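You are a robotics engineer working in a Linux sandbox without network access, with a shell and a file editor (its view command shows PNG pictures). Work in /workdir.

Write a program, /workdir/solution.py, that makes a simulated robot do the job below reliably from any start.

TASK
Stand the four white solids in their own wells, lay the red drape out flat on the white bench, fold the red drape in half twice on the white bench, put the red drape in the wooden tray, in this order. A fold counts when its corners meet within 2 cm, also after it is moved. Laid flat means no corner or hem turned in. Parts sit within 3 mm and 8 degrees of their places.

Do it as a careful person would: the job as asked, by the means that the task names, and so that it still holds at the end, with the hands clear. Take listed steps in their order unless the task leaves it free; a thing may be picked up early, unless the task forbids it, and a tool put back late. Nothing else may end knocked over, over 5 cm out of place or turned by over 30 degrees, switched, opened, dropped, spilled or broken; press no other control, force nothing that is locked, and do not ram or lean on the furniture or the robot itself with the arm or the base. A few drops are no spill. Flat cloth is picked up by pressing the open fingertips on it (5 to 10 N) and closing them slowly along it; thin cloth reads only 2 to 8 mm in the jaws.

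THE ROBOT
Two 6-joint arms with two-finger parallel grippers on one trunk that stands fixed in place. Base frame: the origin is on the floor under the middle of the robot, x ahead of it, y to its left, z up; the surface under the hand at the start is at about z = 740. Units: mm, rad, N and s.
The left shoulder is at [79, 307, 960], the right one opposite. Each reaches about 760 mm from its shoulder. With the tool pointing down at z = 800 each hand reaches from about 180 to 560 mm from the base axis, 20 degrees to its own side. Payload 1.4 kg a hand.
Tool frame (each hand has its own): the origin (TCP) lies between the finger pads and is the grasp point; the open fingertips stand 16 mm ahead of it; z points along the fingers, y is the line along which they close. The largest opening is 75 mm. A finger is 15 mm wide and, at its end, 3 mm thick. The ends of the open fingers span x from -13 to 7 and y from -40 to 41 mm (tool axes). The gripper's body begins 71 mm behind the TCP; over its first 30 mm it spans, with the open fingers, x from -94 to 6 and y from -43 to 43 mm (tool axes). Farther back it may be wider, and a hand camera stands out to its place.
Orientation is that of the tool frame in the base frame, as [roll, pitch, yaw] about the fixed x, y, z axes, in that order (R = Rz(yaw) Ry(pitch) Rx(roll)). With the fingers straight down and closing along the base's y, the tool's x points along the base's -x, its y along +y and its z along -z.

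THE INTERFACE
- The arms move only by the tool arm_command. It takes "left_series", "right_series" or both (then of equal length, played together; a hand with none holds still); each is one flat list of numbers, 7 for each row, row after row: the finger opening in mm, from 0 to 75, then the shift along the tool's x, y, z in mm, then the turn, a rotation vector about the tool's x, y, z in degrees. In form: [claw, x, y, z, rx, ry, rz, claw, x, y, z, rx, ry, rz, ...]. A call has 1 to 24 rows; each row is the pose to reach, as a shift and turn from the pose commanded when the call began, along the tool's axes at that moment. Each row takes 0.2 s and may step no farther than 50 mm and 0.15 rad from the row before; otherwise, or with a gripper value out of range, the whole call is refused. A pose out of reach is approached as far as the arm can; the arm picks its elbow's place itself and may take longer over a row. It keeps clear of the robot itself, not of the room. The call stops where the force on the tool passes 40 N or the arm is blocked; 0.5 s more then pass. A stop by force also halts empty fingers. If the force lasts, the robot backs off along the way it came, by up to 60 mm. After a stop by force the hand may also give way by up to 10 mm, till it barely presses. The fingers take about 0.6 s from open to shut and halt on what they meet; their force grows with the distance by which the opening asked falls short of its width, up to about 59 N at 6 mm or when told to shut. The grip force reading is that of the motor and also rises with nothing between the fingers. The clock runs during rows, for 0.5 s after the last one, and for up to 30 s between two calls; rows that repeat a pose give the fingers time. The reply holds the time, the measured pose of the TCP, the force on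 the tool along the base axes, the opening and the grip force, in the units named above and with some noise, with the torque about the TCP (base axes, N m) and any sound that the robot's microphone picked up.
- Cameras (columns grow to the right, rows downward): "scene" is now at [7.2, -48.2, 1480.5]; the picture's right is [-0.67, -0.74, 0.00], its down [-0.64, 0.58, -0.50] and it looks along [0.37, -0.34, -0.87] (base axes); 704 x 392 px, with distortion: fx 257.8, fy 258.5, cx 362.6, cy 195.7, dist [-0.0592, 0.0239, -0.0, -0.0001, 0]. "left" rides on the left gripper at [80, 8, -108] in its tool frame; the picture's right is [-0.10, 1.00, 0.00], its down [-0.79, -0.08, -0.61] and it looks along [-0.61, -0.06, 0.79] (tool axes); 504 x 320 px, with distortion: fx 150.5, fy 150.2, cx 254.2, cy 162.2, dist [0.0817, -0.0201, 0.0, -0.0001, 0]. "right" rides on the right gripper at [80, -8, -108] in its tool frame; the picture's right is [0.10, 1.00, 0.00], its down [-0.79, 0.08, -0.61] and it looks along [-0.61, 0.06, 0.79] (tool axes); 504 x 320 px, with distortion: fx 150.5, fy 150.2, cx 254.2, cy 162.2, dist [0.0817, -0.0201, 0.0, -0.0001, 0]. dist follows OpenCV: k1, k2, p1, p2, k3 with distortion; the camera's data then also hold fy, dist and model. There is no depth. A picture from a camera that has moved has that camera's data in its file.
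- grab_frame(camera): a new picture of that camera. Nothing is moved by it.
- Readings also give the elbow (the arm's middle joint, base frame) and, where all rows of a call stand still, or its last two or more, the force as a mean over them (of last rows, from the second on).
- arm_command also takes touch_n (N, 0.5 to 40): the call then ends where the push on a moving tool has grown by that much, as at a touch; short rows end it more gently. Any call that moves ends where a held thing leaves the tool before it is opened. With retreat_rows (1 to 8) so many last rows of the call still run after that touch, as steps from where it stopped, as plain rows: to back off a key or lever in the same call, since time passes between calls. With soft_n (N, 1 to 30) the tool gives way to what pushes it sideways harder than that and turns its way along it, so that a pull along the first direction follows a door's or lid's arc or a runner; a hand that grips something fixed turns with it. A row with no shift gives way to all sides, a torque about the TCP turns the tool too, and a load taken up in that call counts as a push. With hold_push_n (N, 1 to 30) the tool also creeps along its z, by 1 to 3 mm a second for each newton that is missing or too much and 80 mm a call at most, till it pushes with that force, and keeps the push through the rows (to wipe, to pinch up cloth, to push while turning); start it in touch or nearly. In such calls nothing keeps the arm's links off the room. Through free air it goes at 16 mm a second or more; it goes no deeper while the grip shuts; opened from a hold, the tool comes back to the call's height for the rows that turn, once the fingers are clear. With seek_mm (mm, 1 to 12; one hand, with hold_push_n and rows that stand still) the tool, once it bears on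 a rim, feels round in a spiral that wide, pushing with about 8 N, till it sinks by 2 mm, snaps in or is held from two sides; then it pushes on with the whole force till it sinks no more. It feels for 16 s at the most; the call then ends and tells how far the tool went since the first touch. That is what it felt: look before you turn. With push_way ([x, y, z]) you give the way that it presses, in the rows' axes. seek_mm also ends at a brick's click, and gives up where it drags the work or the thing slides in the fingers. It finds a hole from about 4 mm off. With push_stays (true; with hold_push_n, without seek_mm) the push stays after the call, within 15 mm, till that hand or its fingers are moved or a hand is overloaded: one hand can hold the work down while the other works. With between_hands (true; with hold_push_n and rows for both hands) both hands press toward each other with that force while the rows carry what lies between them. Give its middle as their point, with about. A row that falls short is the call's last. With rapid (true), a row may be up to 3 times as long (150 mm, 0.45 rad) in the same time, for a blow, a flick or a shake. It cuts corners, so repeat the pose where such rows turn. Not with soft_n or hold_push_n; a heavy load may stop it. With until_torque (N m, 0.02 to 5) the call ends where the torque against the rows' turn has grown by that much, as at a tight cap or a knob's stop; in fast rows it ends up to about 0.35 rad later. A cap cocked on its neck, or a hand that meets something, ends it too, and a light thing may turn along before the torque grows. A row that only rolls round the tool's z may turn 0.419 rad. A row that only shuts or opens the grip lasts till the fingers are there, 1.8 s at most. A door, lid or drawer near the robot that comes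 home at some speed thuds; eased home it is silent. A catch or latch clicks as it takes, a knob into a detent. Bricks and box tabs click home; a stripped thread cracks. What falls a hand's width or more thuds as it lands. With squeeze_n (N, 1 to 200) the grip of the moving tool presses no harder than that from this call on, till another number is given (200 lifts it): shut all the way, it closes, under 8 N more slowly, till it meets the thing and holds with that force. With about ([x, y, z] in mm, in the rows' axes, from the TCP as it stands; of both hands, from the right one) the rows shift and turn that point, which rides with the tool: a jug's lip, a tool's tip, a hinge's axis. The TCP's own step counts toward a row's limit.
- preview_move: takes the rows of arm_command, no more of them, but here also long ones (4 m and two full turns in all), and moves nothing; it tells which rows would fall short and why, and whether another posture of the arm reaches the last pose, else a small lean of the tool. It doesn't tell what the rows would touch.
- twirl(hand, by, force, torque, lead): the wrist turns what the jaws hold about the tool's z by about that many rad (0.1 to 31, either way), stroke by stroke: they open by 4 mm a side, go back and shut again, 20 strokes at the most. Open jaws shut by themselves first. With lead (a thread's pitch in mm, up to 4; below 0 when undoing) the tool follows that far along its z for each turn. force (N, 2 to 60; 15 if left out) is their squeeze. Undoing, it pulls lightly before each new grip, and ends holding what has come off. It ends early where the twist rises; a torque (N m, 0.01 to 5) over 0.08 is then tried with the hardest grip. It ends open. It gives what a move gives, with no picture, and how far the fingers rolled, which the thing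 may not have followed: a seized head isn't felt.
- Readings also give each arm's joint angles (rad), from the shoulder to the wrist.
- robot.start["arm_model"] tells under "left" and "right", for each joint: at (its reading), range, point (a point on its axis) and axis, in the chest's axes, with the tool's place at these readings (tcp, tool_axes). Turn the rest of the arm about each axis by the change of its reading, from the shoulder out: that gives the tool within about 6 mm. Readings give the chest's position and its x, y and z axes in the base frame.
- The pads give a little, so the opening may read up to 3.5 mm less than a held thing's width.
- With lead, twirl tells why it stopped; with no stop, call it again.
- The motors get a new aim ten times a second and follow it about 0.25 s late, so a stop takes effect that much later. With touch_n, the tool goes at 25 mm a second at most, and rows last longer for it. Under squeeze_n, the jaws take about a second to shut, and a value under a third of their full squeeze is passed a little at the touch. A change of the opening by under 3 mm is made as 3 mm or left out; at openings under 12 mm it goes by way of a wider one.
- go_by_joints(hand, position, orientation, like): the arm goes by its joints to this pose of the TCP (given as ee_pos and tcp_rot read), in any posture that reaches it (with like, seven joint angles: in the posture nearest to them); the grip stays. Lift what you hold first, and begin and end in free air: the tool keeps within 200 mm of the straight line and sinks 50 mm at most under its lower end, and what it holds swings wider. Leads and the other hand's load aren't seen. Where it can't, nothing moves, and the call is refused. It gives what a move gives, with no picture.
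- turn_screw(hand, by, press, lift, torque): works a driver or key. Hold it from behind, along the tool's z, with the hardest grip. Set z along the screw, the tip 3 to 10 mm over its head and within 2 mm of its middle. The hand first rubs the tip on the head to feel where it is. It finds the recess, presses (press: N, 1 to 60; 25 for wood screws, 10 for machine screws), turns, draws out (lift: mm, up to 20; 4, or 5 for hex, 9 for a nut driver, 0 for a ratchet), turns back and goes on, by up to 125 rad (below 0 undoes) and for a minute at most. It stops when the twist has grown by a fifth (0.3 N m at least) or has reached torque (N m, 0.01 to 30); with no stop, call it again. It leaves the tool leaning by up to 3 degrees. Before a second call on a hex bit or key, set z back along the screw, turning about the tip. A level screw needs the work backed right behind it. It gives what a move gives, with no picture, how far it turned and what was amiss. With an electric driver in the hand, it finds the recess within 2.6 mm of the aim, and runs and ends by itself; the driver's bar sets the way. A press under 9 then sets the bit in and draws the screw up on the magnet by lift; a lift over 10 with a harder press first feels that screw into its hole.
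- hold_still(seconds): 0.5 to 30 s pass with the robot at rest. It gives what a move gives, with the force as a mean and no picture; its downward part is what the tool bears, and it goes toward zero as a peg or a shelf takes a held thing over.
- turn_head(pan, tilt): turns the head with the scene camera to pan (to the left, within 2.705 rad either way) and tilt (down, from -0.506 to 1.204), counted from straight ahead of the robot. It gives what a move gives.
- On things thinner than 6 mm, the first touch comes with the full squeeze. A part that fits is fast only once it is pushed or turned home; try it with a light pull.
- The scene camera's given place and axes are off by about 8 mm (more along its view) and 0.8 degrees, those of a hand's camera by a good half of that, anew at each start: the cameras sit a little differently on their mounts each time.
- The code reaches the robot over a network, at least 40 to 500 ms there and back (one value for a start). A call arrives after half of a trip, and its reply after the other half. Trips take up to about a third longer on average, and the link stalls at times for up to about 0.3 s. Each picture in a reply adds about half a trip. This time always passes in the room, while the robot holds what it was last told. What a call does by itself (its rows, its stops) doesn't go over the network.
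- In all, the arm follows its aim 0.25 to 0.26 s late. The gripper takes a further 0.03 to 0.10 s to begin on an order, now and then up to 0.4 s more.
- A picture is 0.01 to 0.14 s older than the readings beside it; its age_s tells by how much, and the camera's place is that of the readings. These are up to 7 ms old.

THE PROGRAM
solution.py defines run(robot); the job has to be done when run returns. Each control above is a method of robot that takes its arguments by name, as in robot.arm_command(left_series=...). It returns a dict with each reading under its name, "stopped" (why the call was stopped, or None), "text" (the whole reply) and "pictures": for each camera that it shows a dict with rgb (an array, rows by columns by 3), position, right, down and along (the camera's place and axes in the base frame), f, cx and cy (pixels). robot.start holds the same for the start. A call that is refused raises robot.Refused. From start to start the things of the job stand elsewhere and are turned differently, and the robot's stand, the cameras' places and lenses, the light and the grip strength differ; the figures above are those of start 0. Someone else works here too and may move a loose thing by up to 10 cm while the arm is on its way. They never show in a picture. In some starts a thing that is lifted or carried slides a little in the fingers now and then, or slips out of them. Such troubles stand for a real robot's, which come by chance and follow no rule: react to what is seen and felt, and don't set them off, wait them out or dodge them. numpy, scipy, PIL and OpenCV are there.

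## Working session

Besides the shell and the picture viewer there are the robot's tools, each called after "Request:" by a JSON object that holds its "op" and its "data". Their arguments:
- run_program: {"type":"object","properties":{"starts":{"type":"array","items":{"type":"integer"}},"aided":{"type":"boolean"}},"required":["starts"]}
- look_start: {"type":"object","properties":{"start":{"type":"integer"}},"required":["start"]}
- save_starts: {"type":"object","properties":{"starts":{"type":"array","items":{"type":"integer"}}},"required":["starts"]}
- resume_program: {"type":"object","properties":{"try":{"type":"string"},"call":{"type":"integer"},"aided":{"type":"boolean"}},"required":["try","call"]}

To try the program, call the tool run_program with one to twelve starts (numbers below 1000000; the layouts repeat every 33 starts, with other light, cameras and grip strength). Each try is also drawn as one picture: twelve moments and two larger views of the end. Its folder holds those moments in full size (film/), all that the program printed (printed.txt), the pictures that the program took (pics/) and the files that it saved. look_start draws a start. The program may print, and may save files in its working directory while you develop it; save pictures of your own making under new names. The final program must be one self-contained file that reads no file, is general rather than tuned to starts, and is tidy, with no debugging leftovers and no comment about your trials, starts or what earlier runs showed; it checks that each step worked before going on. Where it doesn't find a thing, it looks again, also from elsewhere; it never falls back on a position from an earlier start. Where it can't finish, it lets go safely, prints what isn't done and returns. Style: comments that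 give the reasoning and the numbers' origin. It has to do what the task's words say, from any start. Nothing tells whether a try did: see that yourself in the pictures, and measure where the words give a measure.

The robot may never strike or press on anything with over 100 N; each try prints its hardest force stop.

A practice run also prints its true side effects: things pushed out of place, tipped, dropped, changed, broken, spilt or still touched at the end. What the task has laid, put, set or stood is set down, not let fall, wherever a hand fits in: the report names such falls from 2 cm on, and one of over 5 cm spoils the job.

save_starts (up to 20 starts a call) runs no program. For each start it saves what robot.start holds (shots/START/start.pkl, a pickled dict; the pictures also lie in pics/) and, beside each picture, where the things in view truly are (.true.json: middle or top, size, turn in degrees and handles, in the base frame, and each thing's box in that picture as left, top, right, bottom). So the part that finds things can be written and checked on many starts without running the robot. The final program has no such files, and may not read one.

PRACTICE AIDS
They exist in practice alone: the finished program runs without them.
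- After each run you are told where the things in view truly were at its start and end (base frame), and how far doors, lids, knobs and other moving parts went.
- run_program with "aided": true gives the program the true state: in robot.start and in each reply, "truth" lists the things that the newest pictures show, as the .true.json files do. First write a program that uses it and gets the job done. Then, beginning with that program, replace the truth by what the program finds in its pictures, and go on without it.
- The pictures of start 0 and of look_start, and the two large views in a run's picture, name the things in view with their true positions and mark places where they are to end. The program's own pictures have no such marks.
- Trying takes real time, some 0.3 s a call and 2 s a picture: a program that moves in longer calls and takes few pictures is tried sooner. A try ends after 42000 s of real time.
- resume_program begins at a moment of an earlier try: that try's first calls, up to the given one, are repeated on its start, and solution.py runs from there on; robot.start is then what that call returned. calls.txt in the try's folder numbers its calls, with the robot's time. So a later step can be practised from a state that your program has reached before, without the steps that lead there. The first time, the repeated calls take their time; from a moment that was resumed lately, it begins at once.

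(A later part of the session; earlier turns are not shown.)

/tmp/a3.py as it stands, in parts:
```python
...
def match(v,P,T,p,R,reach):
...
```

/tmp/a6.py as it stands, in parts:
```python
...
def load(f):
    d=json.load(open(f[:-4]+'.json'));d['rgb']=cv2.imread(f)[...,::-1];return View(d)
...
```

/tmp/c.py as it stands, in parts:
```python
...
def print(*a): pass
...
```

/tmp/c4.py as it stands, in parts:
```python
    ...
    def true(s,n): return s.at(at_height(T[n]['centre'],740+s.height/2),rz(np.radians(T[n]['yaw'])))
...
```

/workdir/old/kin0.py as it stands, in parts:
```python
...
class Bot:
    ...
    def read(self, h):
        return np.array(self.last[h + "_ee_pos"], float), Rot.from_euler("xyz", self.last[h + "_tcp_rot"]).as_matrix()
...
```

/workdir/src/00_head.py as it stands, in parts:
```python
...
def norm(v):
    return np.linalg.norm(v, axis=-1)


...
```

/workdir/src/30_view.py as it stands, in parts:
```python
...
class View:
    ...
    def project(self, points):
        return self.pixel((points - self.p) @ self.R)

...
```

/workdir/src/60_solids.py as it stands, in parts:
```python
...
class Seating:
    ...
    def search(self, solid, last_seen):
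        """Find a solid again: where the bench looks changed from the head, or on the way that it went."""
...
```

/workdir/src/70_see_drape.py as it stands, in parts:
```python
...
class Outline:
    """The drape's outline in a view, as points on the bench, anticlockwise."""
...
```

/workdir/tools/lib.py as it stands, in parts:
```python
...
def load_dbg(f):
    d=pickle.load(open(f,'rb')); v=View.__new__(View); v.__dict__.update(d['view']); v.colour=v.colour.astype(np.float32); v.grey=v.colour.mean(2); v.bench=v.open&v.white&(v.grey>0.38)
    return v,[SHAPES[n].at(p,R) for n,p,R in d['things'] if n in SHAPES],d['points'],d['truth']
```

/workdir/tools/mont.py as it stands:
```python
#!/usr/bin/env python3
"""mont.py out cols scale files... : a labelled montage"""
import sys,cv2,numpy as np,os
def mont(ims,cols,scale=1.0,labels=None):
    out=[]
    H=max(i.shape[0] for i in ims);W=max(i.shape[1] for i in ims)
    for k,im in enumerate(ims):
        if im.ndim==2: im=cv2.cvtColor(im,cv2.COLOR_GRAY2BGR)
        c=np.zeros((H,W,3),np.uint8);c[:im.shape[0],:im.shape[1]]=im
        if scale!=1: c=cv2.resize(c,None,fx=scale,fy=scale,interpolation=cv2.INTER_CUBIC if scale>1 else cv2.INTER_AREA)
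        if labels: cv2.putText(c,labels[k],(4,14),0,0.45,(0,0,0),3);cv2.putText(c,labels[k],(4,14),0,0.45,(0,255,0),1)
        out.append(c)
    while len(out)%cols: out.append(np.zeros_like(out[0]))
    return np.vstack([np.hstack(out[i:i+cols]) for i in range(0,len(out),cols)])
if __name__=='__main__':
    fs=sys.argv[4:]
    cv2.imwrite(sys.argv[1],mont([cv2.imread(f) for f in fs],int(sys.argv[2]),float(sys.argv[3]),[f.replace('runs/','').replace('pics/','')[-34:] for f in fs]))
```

```bash
cd /workdir; for s in 8 12 4 0; do echo "=== $s"; sed -n '/RESULT flat/,$p' runs/147_start$s/log.txt | grep -E "^T |RESULT|quad|misses|stretch|lack" | sed 's/\. / /g; s/  */ /g' | cut -c1-170 | head -32; done
```

```text
=== 8
RESULT flat [391 384 388 382.] z [1 1 4 1.] top 10.0 open 0.95 call 124 real 1075
 quad [441.4 160.4] len [385.9 388.9 381.7 382.6] blunt [ 0.6 4.1 -0.4 0.4] waves [1.9 3.4 6 7.9] area 0.966
T before x -194,197,196,-192 y 185,193,-191,-197 z 1,1,4,1 top 10 
 misses [1.3 1.2]
T shut x -179,182,172,-181 y 190,192,-198,-197 z 1,1,4,1 top 23 tip -2,179,1 w1.8 tip -3,-179,5 w1.8 
 stretch 402 369
T hang x 161,164,162,132 y 175,182,-197,-200 z 18,21,38,36 top 230 tip 147,184,201 w1.8 tip 149,-185,216 w1.8 
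 lack 0.01 [ 0 2 -0 7 38 -1.]
 quad [390.4 121.2] len [195.1 399.6 187.8 393.8] blunt [-0.3 3.5 3 2.3] waves [1.2 5 3.4 7.3] area 0.489
T folded x 71,70,69,69 y 189,196,-191,-197 z 3,4,5,1 top 12 
RESULT fold1 [7 7.] z [3 4 5 1.] top 12.0 open 0.5 call 153 real 1326
 quad [390.5 121.4] len [195.4 399.4 187.7 393.6] blunt [0.2 3.2 3.1 2.6] waves [0.9 5.3 2.9 6.8] area 0.489
 quad [416.7 134.2] len [397.9 192 394.9 195.3] blunt [3.1 4.8 1.8 1.7] waves [2.3 2.6 4.3 1.6] area 0.495
T before x 194,200,-187,-194 y -101,-100,-98,-99 z 3,4,5,1 top 11 tip -252,513,225 w0.0 tip -682,-348,226 w0.0 
 misses [2.9 1.4]
T shut x 169,174,-164,-182 y -108,-107,-105,-98 z 3,3,4,1 top 24 tip -1,84,3 w2.1 tip -4,-73,6 w3.5 
 stretch 179 161
T hang x 158,158,122,130 y -100,-97,-110,-99 z 18,18,38,14 top 220 tip 148,79,201 w2.1 tip 145,-81,202 w3.1 WORST 43
 lack 0.01 [ -6 25 8 -11 30 15.]
 lack 0.07 [ -0 46 1 -28 28 44.]
 quad [357.3 12.2] len [198.4 199.3 205.8 190.5] blunt [ 1.3 2.5 7.4 -1.4] waves [ 0.7 3.9 19.2 3.6] area 0.259
T folded x 72,74,38,74 y -107,-105,-122,-107 z 4,5,1,1 top 24 WORST 40
RESULT fold2 40 z [4 5 1 1.] top 24.0 open 0.27 call 196 real 1798
 quad [357.3 11.8] len [198.1 200 205.8 192.3] blunt [ 0.9 2.6 7.7 -0.2] waves [ 0.9 3.9 17.1 3.7] area 0.260
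T stow x 95,97,61,97 y 165,167,151,165 z 4,5,1,1 top 24 WORST 40
 self.line_up(quad)
 quad = self.quad(packet.yaw)
 File "solution.py", line 2911, in quad
 quad = Quad(Outline(self.cell.glance()), yaw)
=== 12
RESULT flat [387 382 380 379.] z [10 3 7 1.] top 15.0 open 0.96 call 140 real 1215
 quad [ 453 -312.5] len [390.7 381 374.1 392.4] blunt [ 4.8 3.8 -4.8 7.2] waves [6 5.2 5.3 2.7] area 0.963
T before x 191,-197,-190,190 y 191,186,-195,-188 z 10,3,7,1 top 15 
 misses [0.8 2.9]
T shut x 171,-184,-173,181 y 201,182,-201,-184 z 10,3,6,1 top 18 tip -3,179,4 w2.3 tip 0,-177,2 w1.9 
 stretch 379 365
T hang x 165,141,138,167 y 194,185,-196,-185 z 24,23,28,25 top 219 tip 150,183,205 w2.3 tip 149,-181,203 w1.9 
 lack 0.00 [ 0 30 2 0 0 0.]
 lack 0.01 [ 1 39 -2 0 0 0.]
 lack 0.07 [16 75 -7 -0 1 0.]
 quad [ 397.4 -213.8] len [194.4 402.1 193.9 394.2] blunt [3.6 2.8 1 3.2] waves [1.4 1.3 2.1 2.1] area 0.493
T folded x 72,70,66,74 y 197,185,-198,-189 z 11,1,1,2 top 15 
RESULT fold1 [12 16.] z [11 1 1 2.] top 15.0 open 0.5 call 168 real 1481
 quad [ 397.4 -213.9] len [194.4 402.7 193.8 394.5] blunt [3 2.2 1.1 3.3] waves [1.3 1.4 2.5 1.9] area 0.493
 quad [ 440.2 -219.5] len [403.3 194.4 401.4 193.9] blunt [0.8 1.5 4.4 3.7] waves [2 1.9 3.3 3.5] area 0.494
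T before x 192,180,-203,-193 y -95,-93,-86,-93 z 10,1,1,2 top 14 tip -17,848,221 w0.0 tip -546,40,223 w0.0 
 misses [-0.2 1.4]
T shut x 172,165,-192,-178 y -93,-92,-80,-90 z 10,1,1,3 top 28 tip 1,79,7 w1.9 tip -2,-68,3 w1.9 
 stretch 179 153
T hang x 169,127,52,121 y -87,35,43,-84 z 31,1,1,31 top 223 tip 149,80,206 w1.9 tip 150,-74,204 w1.9 
 lack 0.01 [-6 36 -0 2 11 3.]
 lack 0.07 [ 4 49 -6 0 25 5.]
 self.halve(self.gather(quad, MARGIN), goal, HALF - 22)
=== 4
RESULT flat [381 384 388 385.] z [1 1 1 9.] top 13.0 open 0.97 call 183 real 1455
 quad [ 450.6 -303.9] len [378.6 392.2 397.7 380.2] blunt [4.4 0.2 4.2 6.3] waves [2.3 3.5 6.2 4.3] area 0.967
T before x -196,185,194,-194 y 183,198,-186,-202 z 1,1,1,9 top 13 
 misses [2.3 2.4]
T shut x -181,157,173,-180 y 192,204,-186,-199 z 1,1,1,9 top 24 tip -3,180,5 w1.8 tip -1,-176,2 w1.8 
 stretch 378 360
T hang x 140,145,160,139 y 188,200,-186,-202 z 20,48,35,25 top 224 tip 148,181,207 w1.8 tip 151,-179,204 w1.8 
 lack 0.01 [-2 31 3 0 0 0.]
 lack 0.03 [ 7 49 -4 -1 3 -0.]
 quad [ 397 -220.5] len [192.7 392 196.6 404.5] blunt [11.7 2.3 3.3 4 ] waves [5.2 4 2.1 3.7] area 0.496
T folded x 77,55,66,67 y 184,197,-193,-209 z 5,1,6,1 top 17 
RESULT fold1 [17 26.] z [5 1 6 1.] top 17.0 open 0.51 call 211 real 1691
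 quad [ 397.1 -220.7] len [192.4 392.2 196.4 404.8] blunt [11.4 1.5 3.7 4.1] waves [5 3.5 2.1 3.7] area 0.496
 quad [ 465.7 -246.6] len [396.4 196.8 398.2 190.9] blunt [ 0.1 4.1 2.9 10.2] waves [2.5 2 1.8 6.5] area 0.495
T before x 186,200,-184,-199 y -103,-81,-90,-92 z 5,1,6,1 top 17 tip 214,861,224 w0.0 tip -511,220,225 w0.0 
 misses [1.5 1.6]
 self.halve(self.gather(quad, MARGIN), goal, HALF - 22)
=== 0
RESULT flat [371 391 373 394.] z [1 2 1 1.] top 16.0 open 0.96 call 170 real 1556
 quad [ 407.6 -293.5] len [376 389.4 376.1 387.7] blunt [4.8 3.2 8.1 1.3] waves [3.9 5.5 2.9 6.9] area 0.951
T before x 184,-187,-179,194 y 204,192,-199,-190 z 1,2,1,1 top 16 
 misses [1.6 3.2]
T shut x 161,-183,-150,188 y 211,178,-211,-185 z 1,2,1,1 top 20 tip 0,176,9 w2.2 tip -3,-175,1 w1.9 
 stretch 381 360
T hang x 167,140,158,175 y 208,162,-220,-184 z 41,9,62,29 top 219 tip 148,178,205 w2.2 tip 150,-182,206 w1.9 
 quad [ 404.7 -178.6] len [191.6 399.7 223.9 338.2] blunt [31.7 0.3 12.1 0.2] waves [ 2.2 7.7 73.4 12.2] area 0.511
T folded x 64,98,26,77 y 202,155,-230,-195 z 1,1,12,1 top 17 
RESULT fold1 [58 63.] z [ 1 1 12 1.] top 17.0 open 0.53 call 198 real 1886
 quad [ 404.5 -177.4] len [191.4 400.1 225.8 332.8] blunt [31.1 0.6 12.8 0.2] waves [ 1.8 7.9 76.8 13.5] area 0.511
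 self.turn(quad, goal)
```

```bash
cd /workdir; cat tools/top.py; cat > /tmp/flat.py <<'E'
import sys
exec(open('/workdir/tools/lib.py').read())
ims=[]
for f in sys.argv[1:]:
    v,_,_,T=load_dbg('/workdir/runs/'+f+'.pkl'); P=Outline(v).points; c=(P.max(0)+P.min(0))/2
    px,half=440,250
    g=np.linspace(half,-half,px); G=np.dstack([*np.meshgrid(g,g,indexing='ij'),np.zeros((px,px))])+c
    uv=np.float32(v.project(G)); r=cv2.remap(np.float32(v.colour[...,0]),uv[...,0],uv[...,1],cv2.INTER_CUBIC)
    m=np.median(r[120:320,120:320]); im=np.uint8(np.clip(128+500*np.log(np.maximum(r,.01)/m),0,255)); ims.append(im)
cv2.imwrite('/workdir/v/a.png',np.vstack([np.hstack(ims[:2]),np.hstack(ims[2:])]))
E
python3 /tmp/flat.py 147_start8/dbg_124_spread 147_start12/dbg_140_spread 147_start4/dbg_183_spread 147_start0/dbg_170_spread
```

```text
"""top.py cols px half files: rectified views from above round the drape (x up, y left), true corners as dots"""
import sys
exec(open('/workdir/tools/lib.py').read())
cols,px,half=map(int,sys.argv[1:4]); ims=[]
for f in sys.argv[4:]:
    v,_,_,T=load_dbg(f[:-4]+'.pkl'); o=np.array(T['red drape']['own_corners'],float) if 'red drape' in T else None
    P=Outline(v).points; c=(P.max(0)+P.min(0))/2
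    g=np.linspace(half,-half,px); G=np.dstack([*np.meshgrid(g,g,indexing='ij'),np.zeros((px,px))])+c
    im=np.uint8(np.clip(sample(v.colour,v.project(G))[...,::-1],0,1.15)**.8*225).copy()
    for i,p in enumerate(o if o is not None else []): cv2.circle(im,tuple(int(x) for x in ((c-p)[[1,0]]/half+1)*px/2),2,[(0,255,0),(255,0,0),(0,255,255),(255,255,0)][i],-1)
    cv2.putText(im,f.split('start')[1].replace('dbg_','')[:-4],(3,12),0,.4,(0,90,0)); ims.append(im)
ims+=[np.zeros_like(ims[0])]*(-len(ims)%cols)
cv2.imwrite('/workdir/v/a.png',np.vstack([np.hstack(ims[i:i+cols]) for i in range(0,len(ims),cols)]))
```

View /workdir/v/a.png

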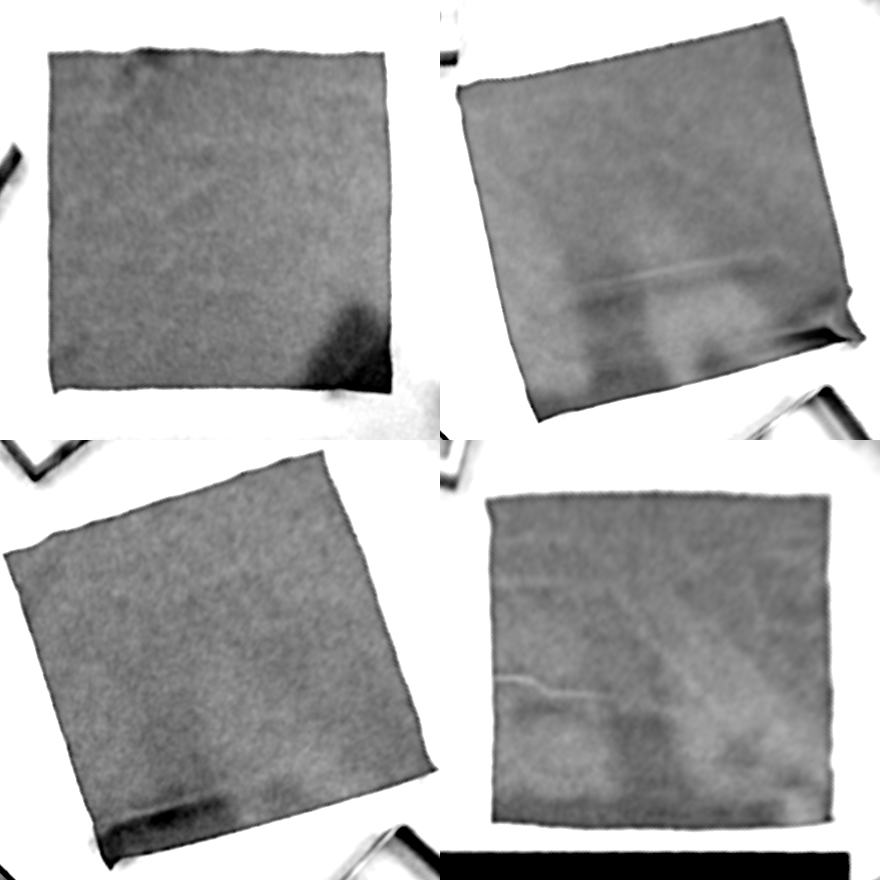

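```bash
cd /workdir; ls runs/147_start12/*.jpg | tail -6 | xargs -n1 basename; python3 - <<'E'
import json,glob
import numpy as np
for f in sorted(glob.glob('/workdir/shots/*/pics/000_scene.true.json'))[:40:6]:
    d=json.load(open(f)); L=d if isinstance(d,list) else d.get('things',d)
    for t in L:
        if 'drape' in t['name']: print({k:v for k,v in t.items() if k not in('box',)})
E
python3 tools/mont.py v/a.png 2 0.75 runs/147_start12/dbg_*shut.jpg runs/147_start8/dbg_*shut.jpg
```

```text
dbg_162_hang.jpg
dbg_168_folded.jpg
dbg_174_over.jpg
dbg_189_over.jpg
dbg_199_shut.jpg
dbg_205_hang.jpg
{'name': 'red drape', 'centre': [317.0, -185.0, 758.0], 'corners': [[332.0, -60.0, 741.0], [200.0, -230.0, 741.0], [332.0, -317.0, 741.0], [420.0, -201.0, 752.0]], 'top_z': 809.0, 'own_corners': [[366.0, -192.0, 741.0], [332.0, -60.0, 741.0], [288.0, -206.0, 748.0], [332.0, -317.0, 741.0]], 'lies_open': 0.23}
{'name': 'red drape', 'centre': [458.0, 135.0, 761.0], 'corners': [[384.0, 229.0, 741.0], [405.0, 9.0, 745.0], [552.0, 55.0, 741.0], [514.0, 206.0, 752.0]], 'top_z': 818.0, 'own_corners': [[477.0, 160.0, 740.0], [384.0, 229.0, 741.0], [453.0, 72.0, 742.0], [552.0, 55.0, 741.0]], 'lies_open': 0.21}
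{'name': 'drape tray', 'top': [330.0, -174.0, 745.0], 'size': [270.0, 270.0], 'yaw': -79.0}
{'name': 'red drape', 'centre': [452.0, 211.0, 764.0], 'corners': [[381.0, 309.0, 741.0], [423.0, 93.0, 755.0], [556.0, 139.0, 741.0], [492.0, 299.0, 767.0]], 'top_z': 814.0, 'own_corners': [[482.0, 237.0, 741.0], [381.0, 309.0, 741.0], [442.0, 174.0, 742.0], [541.0, 133.0, 741.0]], 'lies_open': 0.22}
{'name': 'drape tray', 'top': [363.0, -4.0, 745.0], 'size': [270.0, 270.0], 'yaw': -81.0}
{'name': 'red drape', 'centre': [363.0, 263.0, 761.0], 'corners': [[272.0, 344.0, 741.0], [353.0, 118.0, 753.0], [474.0, 218.0, 753.0], [388.0, 359.0, 760.0]], 'top_z': 819.0, 'own_corners': [[378.0, 292.0, 741.0], [272.0, 344.0, 741.0], [380.0, 200.0, 741.0], [453.0, 199.0, 741.0]], 'lies_open': 0.22}
{'name': 'drape tray', 'top': [343.0, -56.0, 745.0], 'size': [270.0, 270.0], 'yaw': -91.0}
{'name': 'red drape', 'centre': [341.0, -213.0, 758.0], 'corners': [[239.0, -181.0, 749.0], [308.0, -344.0, 758.0], [437.0, -217.0, 751.0], [352.0, -98.0, 741.0]], 'top_z': 803.0, 'own_corners': [[382.0, -224.0, 740.0], [352.0, -98.0, 741.0], [299.0, -268.0, 741.0], [371.0, -354.0, 741.0]], 'lies_open': 0.21}
{'name': 'drape tray', 'top': [26.0, -510.0, 745.0], 'size': [270.0, 270.0], 'yaw': -137.0}
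{'name': 'red drape', 'centre': [311.0, -259.0, 759.0], 'corners': [[337.0, -134.0, 741.0], [192.0, -309.0, 746.0], [284.0, -395.0, 741.0], [406.0, -237.0, 757.0]], 'top_z': 806.0, 'own_corners': [[362.0, -270.0, 741.0], [337.0, -134.0, 741.0], [288.0, -278.0, 741.0], [317.0, -384.0, 741.0]], 'lies_open': 0.24}
```

View /workdir/v/a.png

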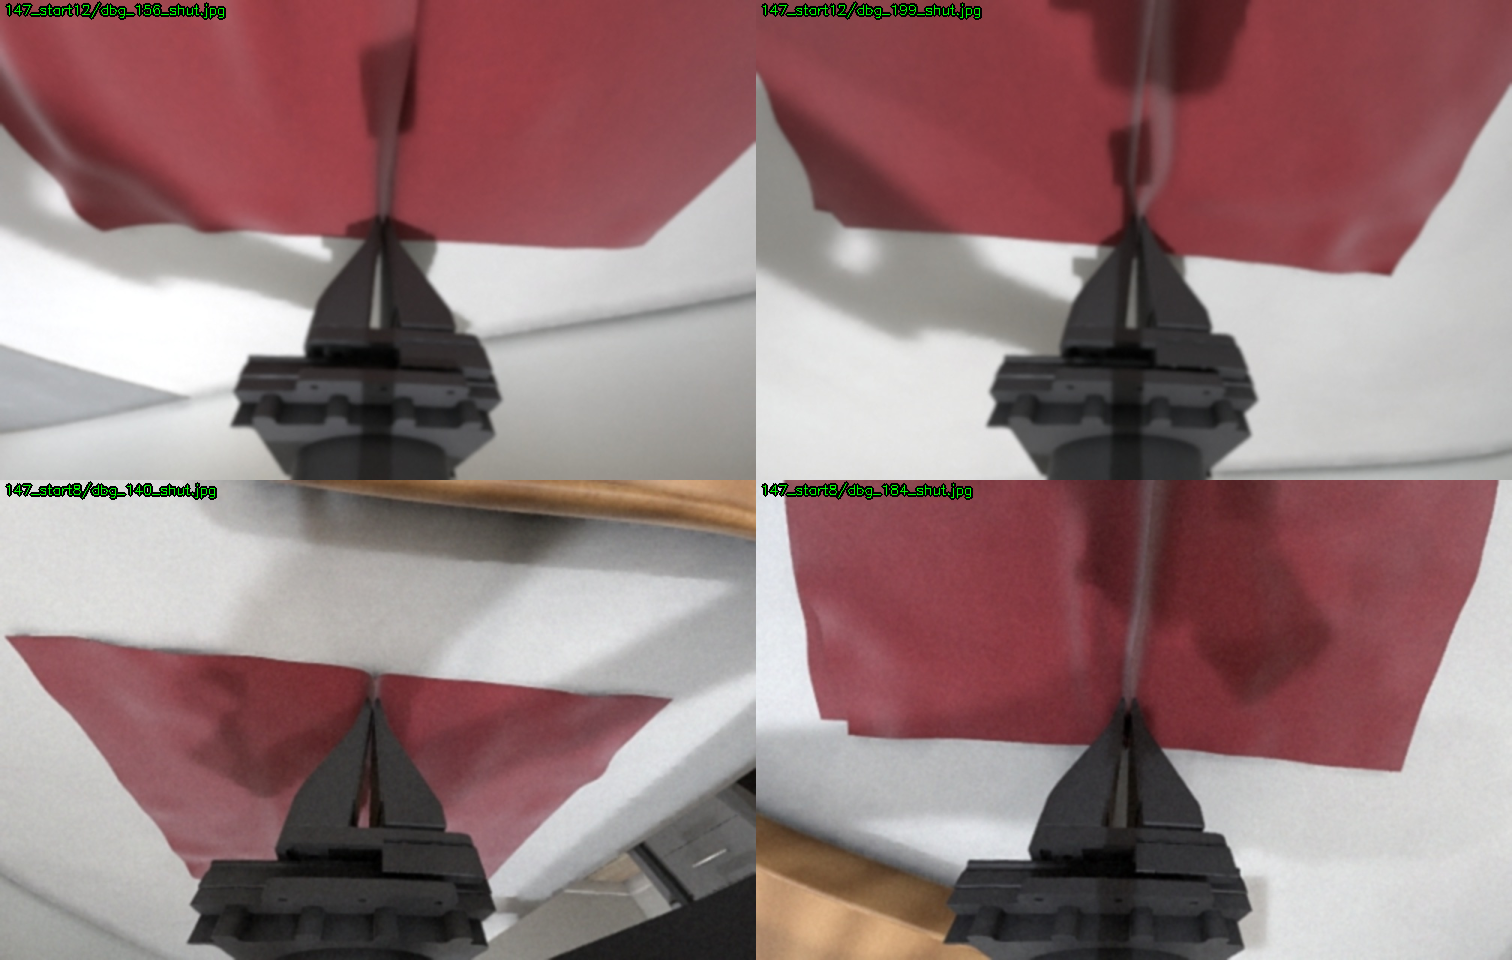

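```bash
cd /workdir; cat > /tmp/mine.py <<'E'
import re,glob,numpy as np
np.set_printoptions(precision=0,suppress=True,linewidth=170)
seen=set()
for f in sorted(glob.glob('runs/*/log.txt')):
    for l in open(f):
        m=re.match(r'DRAPE (\S*) (\[\[.*?\]\]) open (\S+) top (\S+) call (\d+)',l)
        if m and float(m[3])>=0.93 and m[2] not in seen:
            seen.add(m[2]); o=np.array(eval(m[2]),float); s=np.linalg.norm(o-np.roll(o,-1,0),axis=1); d=np.linalg.norm(o[:2]-o[2:],axis=1)
            if s.min()>365: print(f[5:-8],m[5],'sides',s,'diag',d,'z',o[:,2]-740,'top',float(m[4])-740,m[3])
E
python3 /tmp/mine.py | sed 's/\. / /g; s/\.\]/]/g; s/  */ /g' | tail -45
```

```text
026_start13 150 sides [380 394 389 391] diag [554 545] z [2 2 1 4] top 10.0 0.99
065_start1 204 sides [375 390 390 380] diag [537 548] z [16 1 4 1] top 16.0 0.99
065_start1 239 sides [375 377 382 386] diag [543 532] z [ 1 13 1 1] top 15.0 0.99
065_start3 120 sides [390 381 381 385] diag [538 549] z [ 3 3 1 10] top 17.0 0.96
066_start100 354 sides [385 382 373 374] diag [546 525] z [ 1 1 2 15] top 15.0 0.98
066_start100 379 sides [382 369 387 389] diag [549 530] z [ 1 15 1 1] top 15.0 0.98
066_start100 404 sides [379 371 371 384] diag [541 524] z [ 1 13 13 1] top 15.0 0.97
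066_start100 428 sides [383 384 370 370] diag [549 516] z [ 1 1 1 15] top 15.0 0.97
066_start100 453 sides [384 373 379 388] diag [552 525] z [ 1 9 11 1] top 13.0 0.97
066_start100 477 sides [389 382 367 381] diag [558 515] z [ 1 1 1 14] top 14.0 0.98
067_start100 323 sides [380 382 385 391] diag [547 541] z [ 9 19 12 4] top 19.0 0.99
067_start102 331 sides [388 382 374 389] diag [542 542] z [ 1 1 3 20] top 20.0 0.97
067_start106 673 sides [370 380 384 381] diag [537 535] z [ 1 4 16 11] top 16.0 0.98
073_start102 337 sides [379 380 386 392] diag [538 549] z [1 4 1 1] top 9.0 0.95
081_start111 422 sides [372 390 391 384] diag [547 541] z [1 1 4 1] top 21.0 0.96
081_start111 531 sides [367 386 390 369] diag [529 540] z [3 1 1 1] top 17.0 0.96
081_start111 558 sides [373 386 378 387] diag [537 540] z [1 1 1 1] top 15.0 0.96
081_start111 617 sides [377 374 392 391] diag [529 555] z [1 1 1 1] top 13.0 0.97
082_start5 150 sides [374 383 390 397] diag [546 546] z [1 1 1 1] top 11.0 0.97
082_start5 167 sides [374 389 391 395] diag [550 545] z [1 1 1 1] top 10.0 0.97
131_start2 204 sides [384 391 389 390] diag [547 552] z [1 3 1 8] top 10.0 0.98
144_start13 119 sides [376 388 388 391] diag [536 555] z [1 1 2 3] top 8.0 0.97
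144_start13 131 sides [391 385 388 392] diag [546 555] z [1 1 2 3] top 6.0 0.98
144_start13 145 sides [392 395 391 381] diag [543 560] z [1 1 2 3] top 7.0 0.98
144_start4 214 sides [379 380 374 390] diag [554 523] z [1 1 1 1] top 15.0 0.95
144_start4 229 sides [374 388 386 382] diag [549 532] z [1 1 1 1] top 10.0 0.96
144_start5 122 sides [381 377 386 385] diag [535 546] z [1 1 9 1] top 9.0 0.95
144_start5 133 sides [387 378 385 385] diag [539 547] z [1 1 9 1] top 9.0 0.95
144_start5 145 sides [387 379 386 389] diag [543 547] z [1 1 9 1] top 9.0 0.96
144_start8 142 sides [389 369 381 391] diag [547 535] z [1 1 1 1] top 16.0 0.93
144_start8 154 sides [395 382 383 393] diag [547 551] z [2 1 1 1] top 16.0 0.95
144_start8 168 sides [384 378 393 394] diag [551 543] z [1 1 5 1] top 15.0 0.94
144_start8 179 sides [395 385 391 395] diag [550 557] z [3 1 1 1] top 16.0 0.97
145_start11 101 sides [379 377 387 372] diag [539 532] z [1 1 1 1] top 16.0 0.93
147_start0 170 sides [371 391 373 394] diag [542 540] z [1 2 1 1] top 16.0 0.96
147_start12 140 sides [387 382 380 379] diag [542 538] z [10 3 7 1] top 15.0 0.96
147_start4 183 sides [381 384 388 385] diag [537 551] z [1 1 1 9] top 13.0 0.97
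147_start8 124 sides [391 384 388 382] diag [542 551] z [1 1 4 1] top 10.0 0.95
```

```bash
cd /workdir; python3 tools/seq.py 230 147 1 2 3 6 9 11 >/dev/null; grep -h "run up" runs/147_start*/log.txt | sort | uniq -c | sort -k4,4n | head -40
```

```text
      1    run up 230 room -14
      1    run up 230 room -8
      1    run up 230 room 81
      2    run up 230 room 11
      1    run up 250 room -23
      1    run up 250 room -34
      1    run up 250 room 81
      2    run up 250 room -9
      1    run up 270 room -37
      1    run up 270 room -41
      1    run up 270 room 81
      2    run up 270 room -29
      1    run up 290 room -46
      1    run up 290 room -51
      1    run up 290 room 52
      1    run up 290 room 57
      1    run up 290 room 72
      2    run up 290 room -49
      2    run up 290 room 38
      1    run up 310 room -50
      1    run up 310 room -65
      1    run up 310 room 13
      1    run up 310 room 23
      1    run up 310 room 37
      2    run up 310 room -69
      2    run up 310 room 18
      5    run up 310 room 52
```

View /workdir/v/a.png

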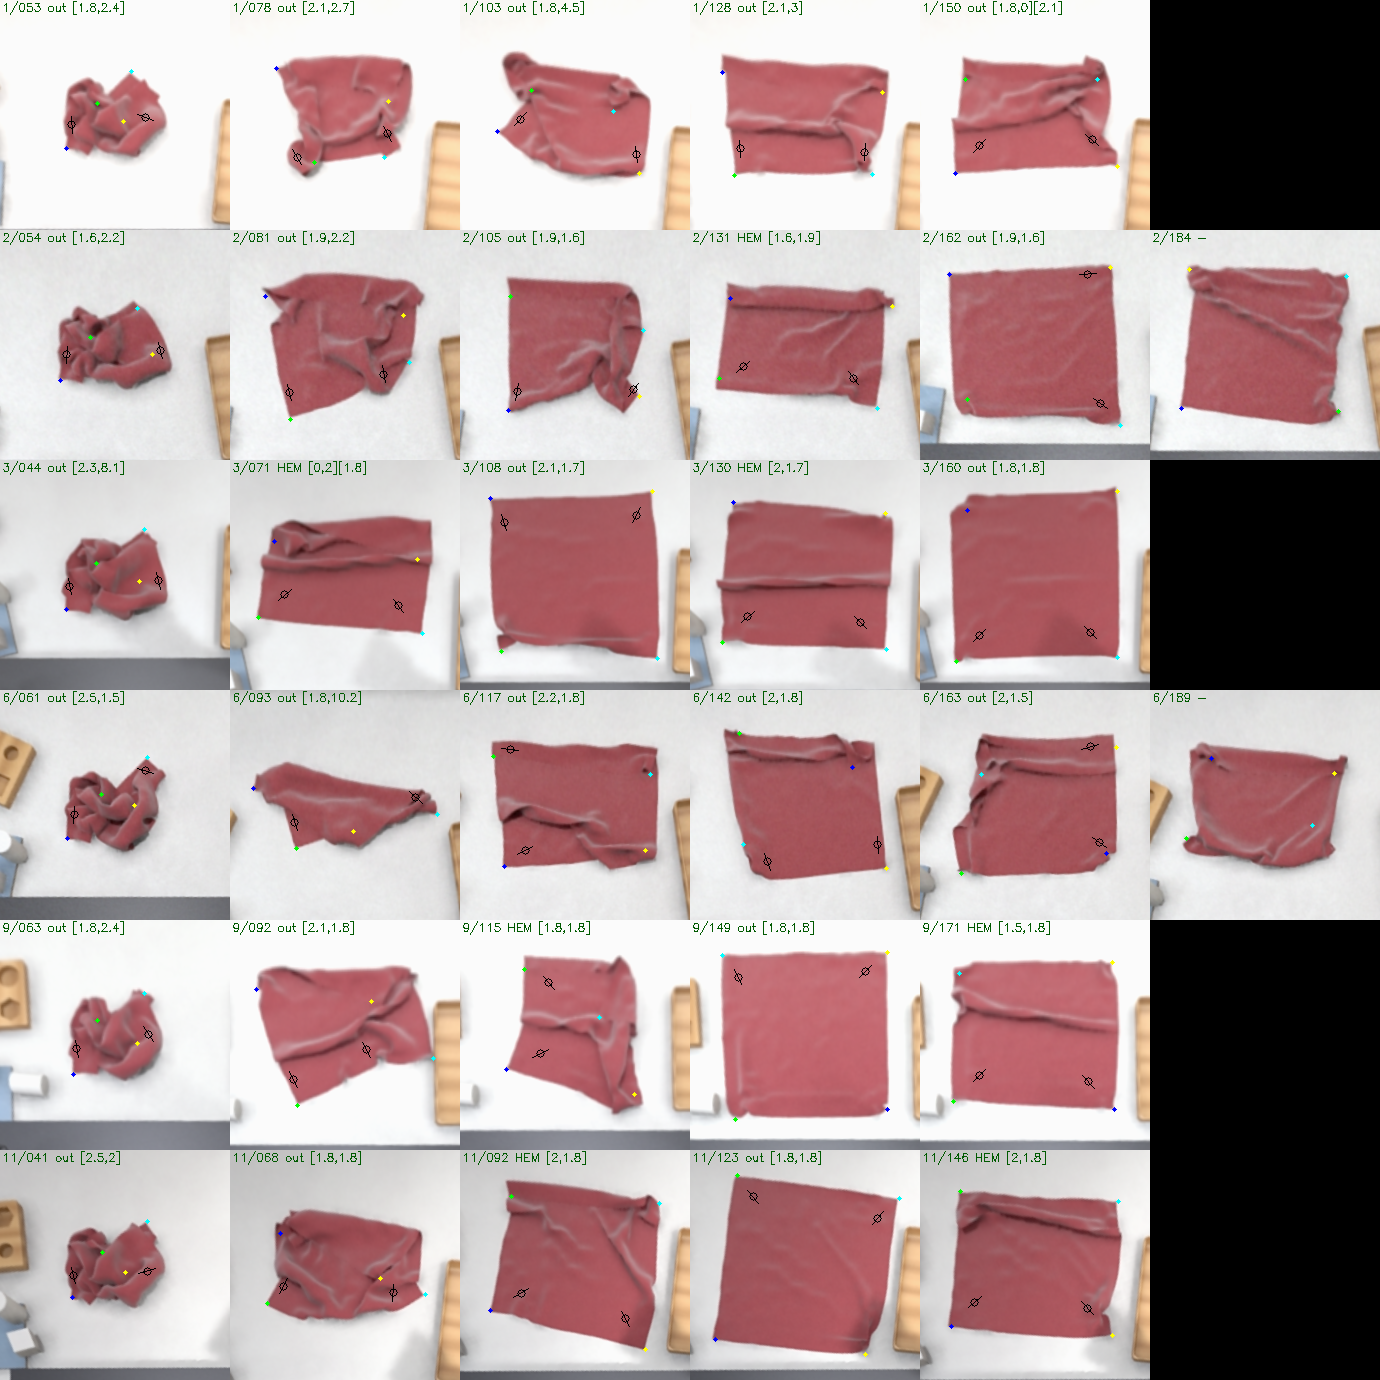

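```bash
cd /workdir; for f in runs/147_*/log.txt; do grep -B8 -E "widths \[(0\.0|[0-9.]+, 0\.0)" $f | grep -E "agreement|pressed|shut|widths|touch" | sed 's/\. / /g; s/  */ /g' | sed "s|^|${f:14:2} |" | cut -c1-120; done; echo; grep -h -B8 -E "widths \[[12]\.[0-9], [12]" runs/147_start{8,12,9}/log.txt | grep -A5 -E "left.*Diagonal" | sed 's/\. / /g; s/  */ /g' | cut -c1-120 | head -24; grep -n "LEANS" src/*.py | head -3; sed -n '/def ease/,/^$/p' src/50_cell.py
```

```text
 agreement 0.93 left [ 335.9 -202.8] [-119 35.] 0.31 DiagonalPleat
 agreement 1.00 right [ 410.8 -457.8] [-29 0.] 0.45 DiagonalPleat
 touch [-1 -1.1 0.6] [-2.1 -0.4 0.4]
 pressed left [-1.3 0.3 -2.4] [-1.6 2.1 6.5]
 pressed right [-2.2 0 -1.5] [ 3 -2.6 6.6]
 shut left [-8.7 1.6 -2.6] [-8.3 8.3 8.2]
--
 agreement 0.99 left [539.5 135 ] [-48 35.] 0.32 DiagonalPleat
 agreement 1.00 right [374 155.] [25 40.] 0.29 DiagonalPleat
 touch [ 1.9 -2.5 3.1] [-1.9 1 1.2]
 pressed left [ 0.9 -1.2 0 ] [-0.2 0.2 7.2]
 pressed right [-3.2 -0.4 -2.4] [2.3 4.9 6.3]
 shut left [7.6 7.8 0.6] [6.1 0.6 3.9]
--
 agreement 1.00 left [346.5 214 ] [42 0.] 0.42 DiagonalPleat
 agreement 0.99 right [331.8 -41.6] [132 0.] 0.40 DiagonalPleat
 touch [-1.9 1.6 0.9] [-0.9 -3.8 0.4]
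 pressed left [-1.5 1.7 -0.9] [3.2 0.8 4.1]
 pressed right [-2.2 -4.8 -0.9] [ 0.5 -0.5 5.5]
 shut left [-5.5 5.3 -1.2] [-4.7 2.5 7.4]
src/50_cell.py:3:LEANS = sorted(np.radians(np.arange(-55, 56, 5)), key=abs)
src/50_cell.py:239:            for lean in LEANS:
src/60_solids.py:117:            for lean in [0.0] if solid.name == BALL.name else LEANS:
    def ease(self, arm, p, R, balls, obstacles):
        """The least margin of a pose and of the way up from it: 0 for none, near 1 for ample."""
        if R[2, 2] > -0.4 or norm(p - arm.shoulder) > 780:
            return -9.0
        margin = arm.leeway(p, R) / 0.2
        if margin > 0:
            centres, radii = p + balls[:, :3] @ R.T, balls[:, 3]
            # The farther back on the hand, the less exactly its place is known.
            ample = 6 + 0.08 * norm(balls[:, :3])
            margin = min(1.0, margin, arm.leeway(p + LIFT * UP, R) / 0.2, self.wall_gap(centres, radii) / 40,
                         ((centres[:, 2] - BENCH_Z - radii) / ample).min())
            for thing in obstacles:
                gap = ((thing.gap(centres) - radii) / ample).min()
                margin = min(margin, 0.8 + gap / 5 if thing is self.heap else gap)  # the drape may be brushed
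        # Of equals, take an upright hand with its wrist little rolled.
        return margin - 0.3 * (1 + R[2, 2]) - 0.02 * abs(arm.joints(p, R)[5])
```

```bash
cd /workdir; cat > /tmp/lag.py <<'E'
import re,glob,numpy as np
np.set_printoptions(precision=1,suppress=True)
num=lambda s: np.array([float(x) for x in s.split()])
for f in sorted(glob.glob('runs/14[67]_*/log.txt')):
    t=open(f).read()
    for blk in t.split('DRAPE spread')[1:]:
        if 'DiagonalPleat' not in blk: continue
        w=re.search(r'widths \[(.*?)\]',blk)
        if not w: continue
        w=eval('['+w[1]+']'); out=[]
        for k,h in enumerate(('left','right')):
            a=re.search(r'agreement \S+ %s \[(.*?)\] \[(.*?)\]'%h,blk); yaw,lean=num(a[2]); way=np.array([np.cos(np.radians(yaw+90)),np.sin(np.radians(yaw+90))])
            if way[0]<0: way=-way
            s=re.search(r'shut %s \[(.*?)\] \[(.*?)\]'%h,blk); p=re.search(r'pressed %s \[(.*?)\] \[(.*?)\]'%h,blk)
            out.append('%s yaw %4d lean %3d lag %5.1f Fz %4.1f/%4.1f w %.1f'%(h[0],yaw,lean,-num(s[1])[:2]@way,num(p[2])[2],num(s[2])[2],w[k]))
        print(f[5:-8],*out,sep=' | ')
E
python3 /tmp/lag.py
```

```text
147_start0 | l yaw   46 lean  -5 lag   4.6 Fz  8.8/10.2 w 1.9 | r yaw  -44 lean   0 lag   5.8 Fz  4.8/ 8.5 w 1.9
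147_start1 | l yaw   48 lean   0 lag   9.2 Fz  7.7/ 9.9 w 1.8 | r yaw  -42 lean   0 lag   4.2 Fz  8.7/10.0 w 0.0
147_start11 | l yaw   31 lean   0 lag   9.5 Fz  5.4/ 9.7 w 2.0 | r yaw  121 lean   0 lag   5.7 Fz  8.1/10.3 w 1.8
147_start11 | l yaw   42 lean   0 lag   6.9 Fz  5.9/10.3 w 2.0 | r yaw  132 lean   0 lag   3.8 Fz  8.0/ 8.8 w 1.8
147_start12 | l yaw -119 lean  35 lag   8.4 Fz  6.5/ 8.2 w 1.9 | r yaw  -29 lean   0 lag   8.3 Fz  6.6/ 7.7 w 1.5
147_start2 | l yaw   39 lean   0 lag   7.2 Fz  4.0/ 8.0 w 1.6 | r yaw  129 lean   5 lag   7.5 Fz  9.1/10.0 w 1.9
147_start3 | l yaw   39 lean   0 lag   9.7 Fz  6.5/ 8.3 w 0.0 | r yaw  129 lean   0 lag  10.1 Fz  6.5/ 8.4 w 2.0
147_start3 | l yaw   42 lean  15 lag   5.8 Fz  3.5/ 8.2 w 2.0 | r yaw  132 lean   0 lag   5.9 Fz  4.4/ 7.3 w 1.7
147_start3 | l yaw   47 lean   5 lag   7.4 Fz  3.1/10.7 w 1.8 | r yaw  -43 lean   0 lag   9.9 Fz  5.3/ 8.8 w 1.8
147_start4 | l yaw   66 lean -30 lag   7.2 Fz  4.8/ 8.9 w 1.8 | r yaw  -24 lean   0 lag   8.9 Fz  6.5/ 5.9 w 1.8
147_start4 | l yaw -120 lean  35 lag  10.2 Fz  5.5/ 8.0 w 1.9 | r yaw  -30 lean   0 lag   5.5 Fz  5.3/ 2.8 w 1.7
147_start8 | l yaw   59 lean   0 lag   6.7 Fz  6.6/10.0 w 0.0 | r yaw  -19 lean   5 lag  10.9 Fz  5.6/ 8.3 w 1.8
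147_start9 | l yaw  -48 lean  35 lag -10.9 Fz  7.2/ 3.9 w 1.8 | r yaw   25 lean  40 lag   6.4 Fz  6.3/ 3.1 w 1.8
147_start9 | l yaw   42 lean   0 lag   7.6 Fz  4.1/ 7.4 w 1.5 | r yaw  132 lean   0 lag   9.0 Fz  5.5/ 9.8 w 1.8
```

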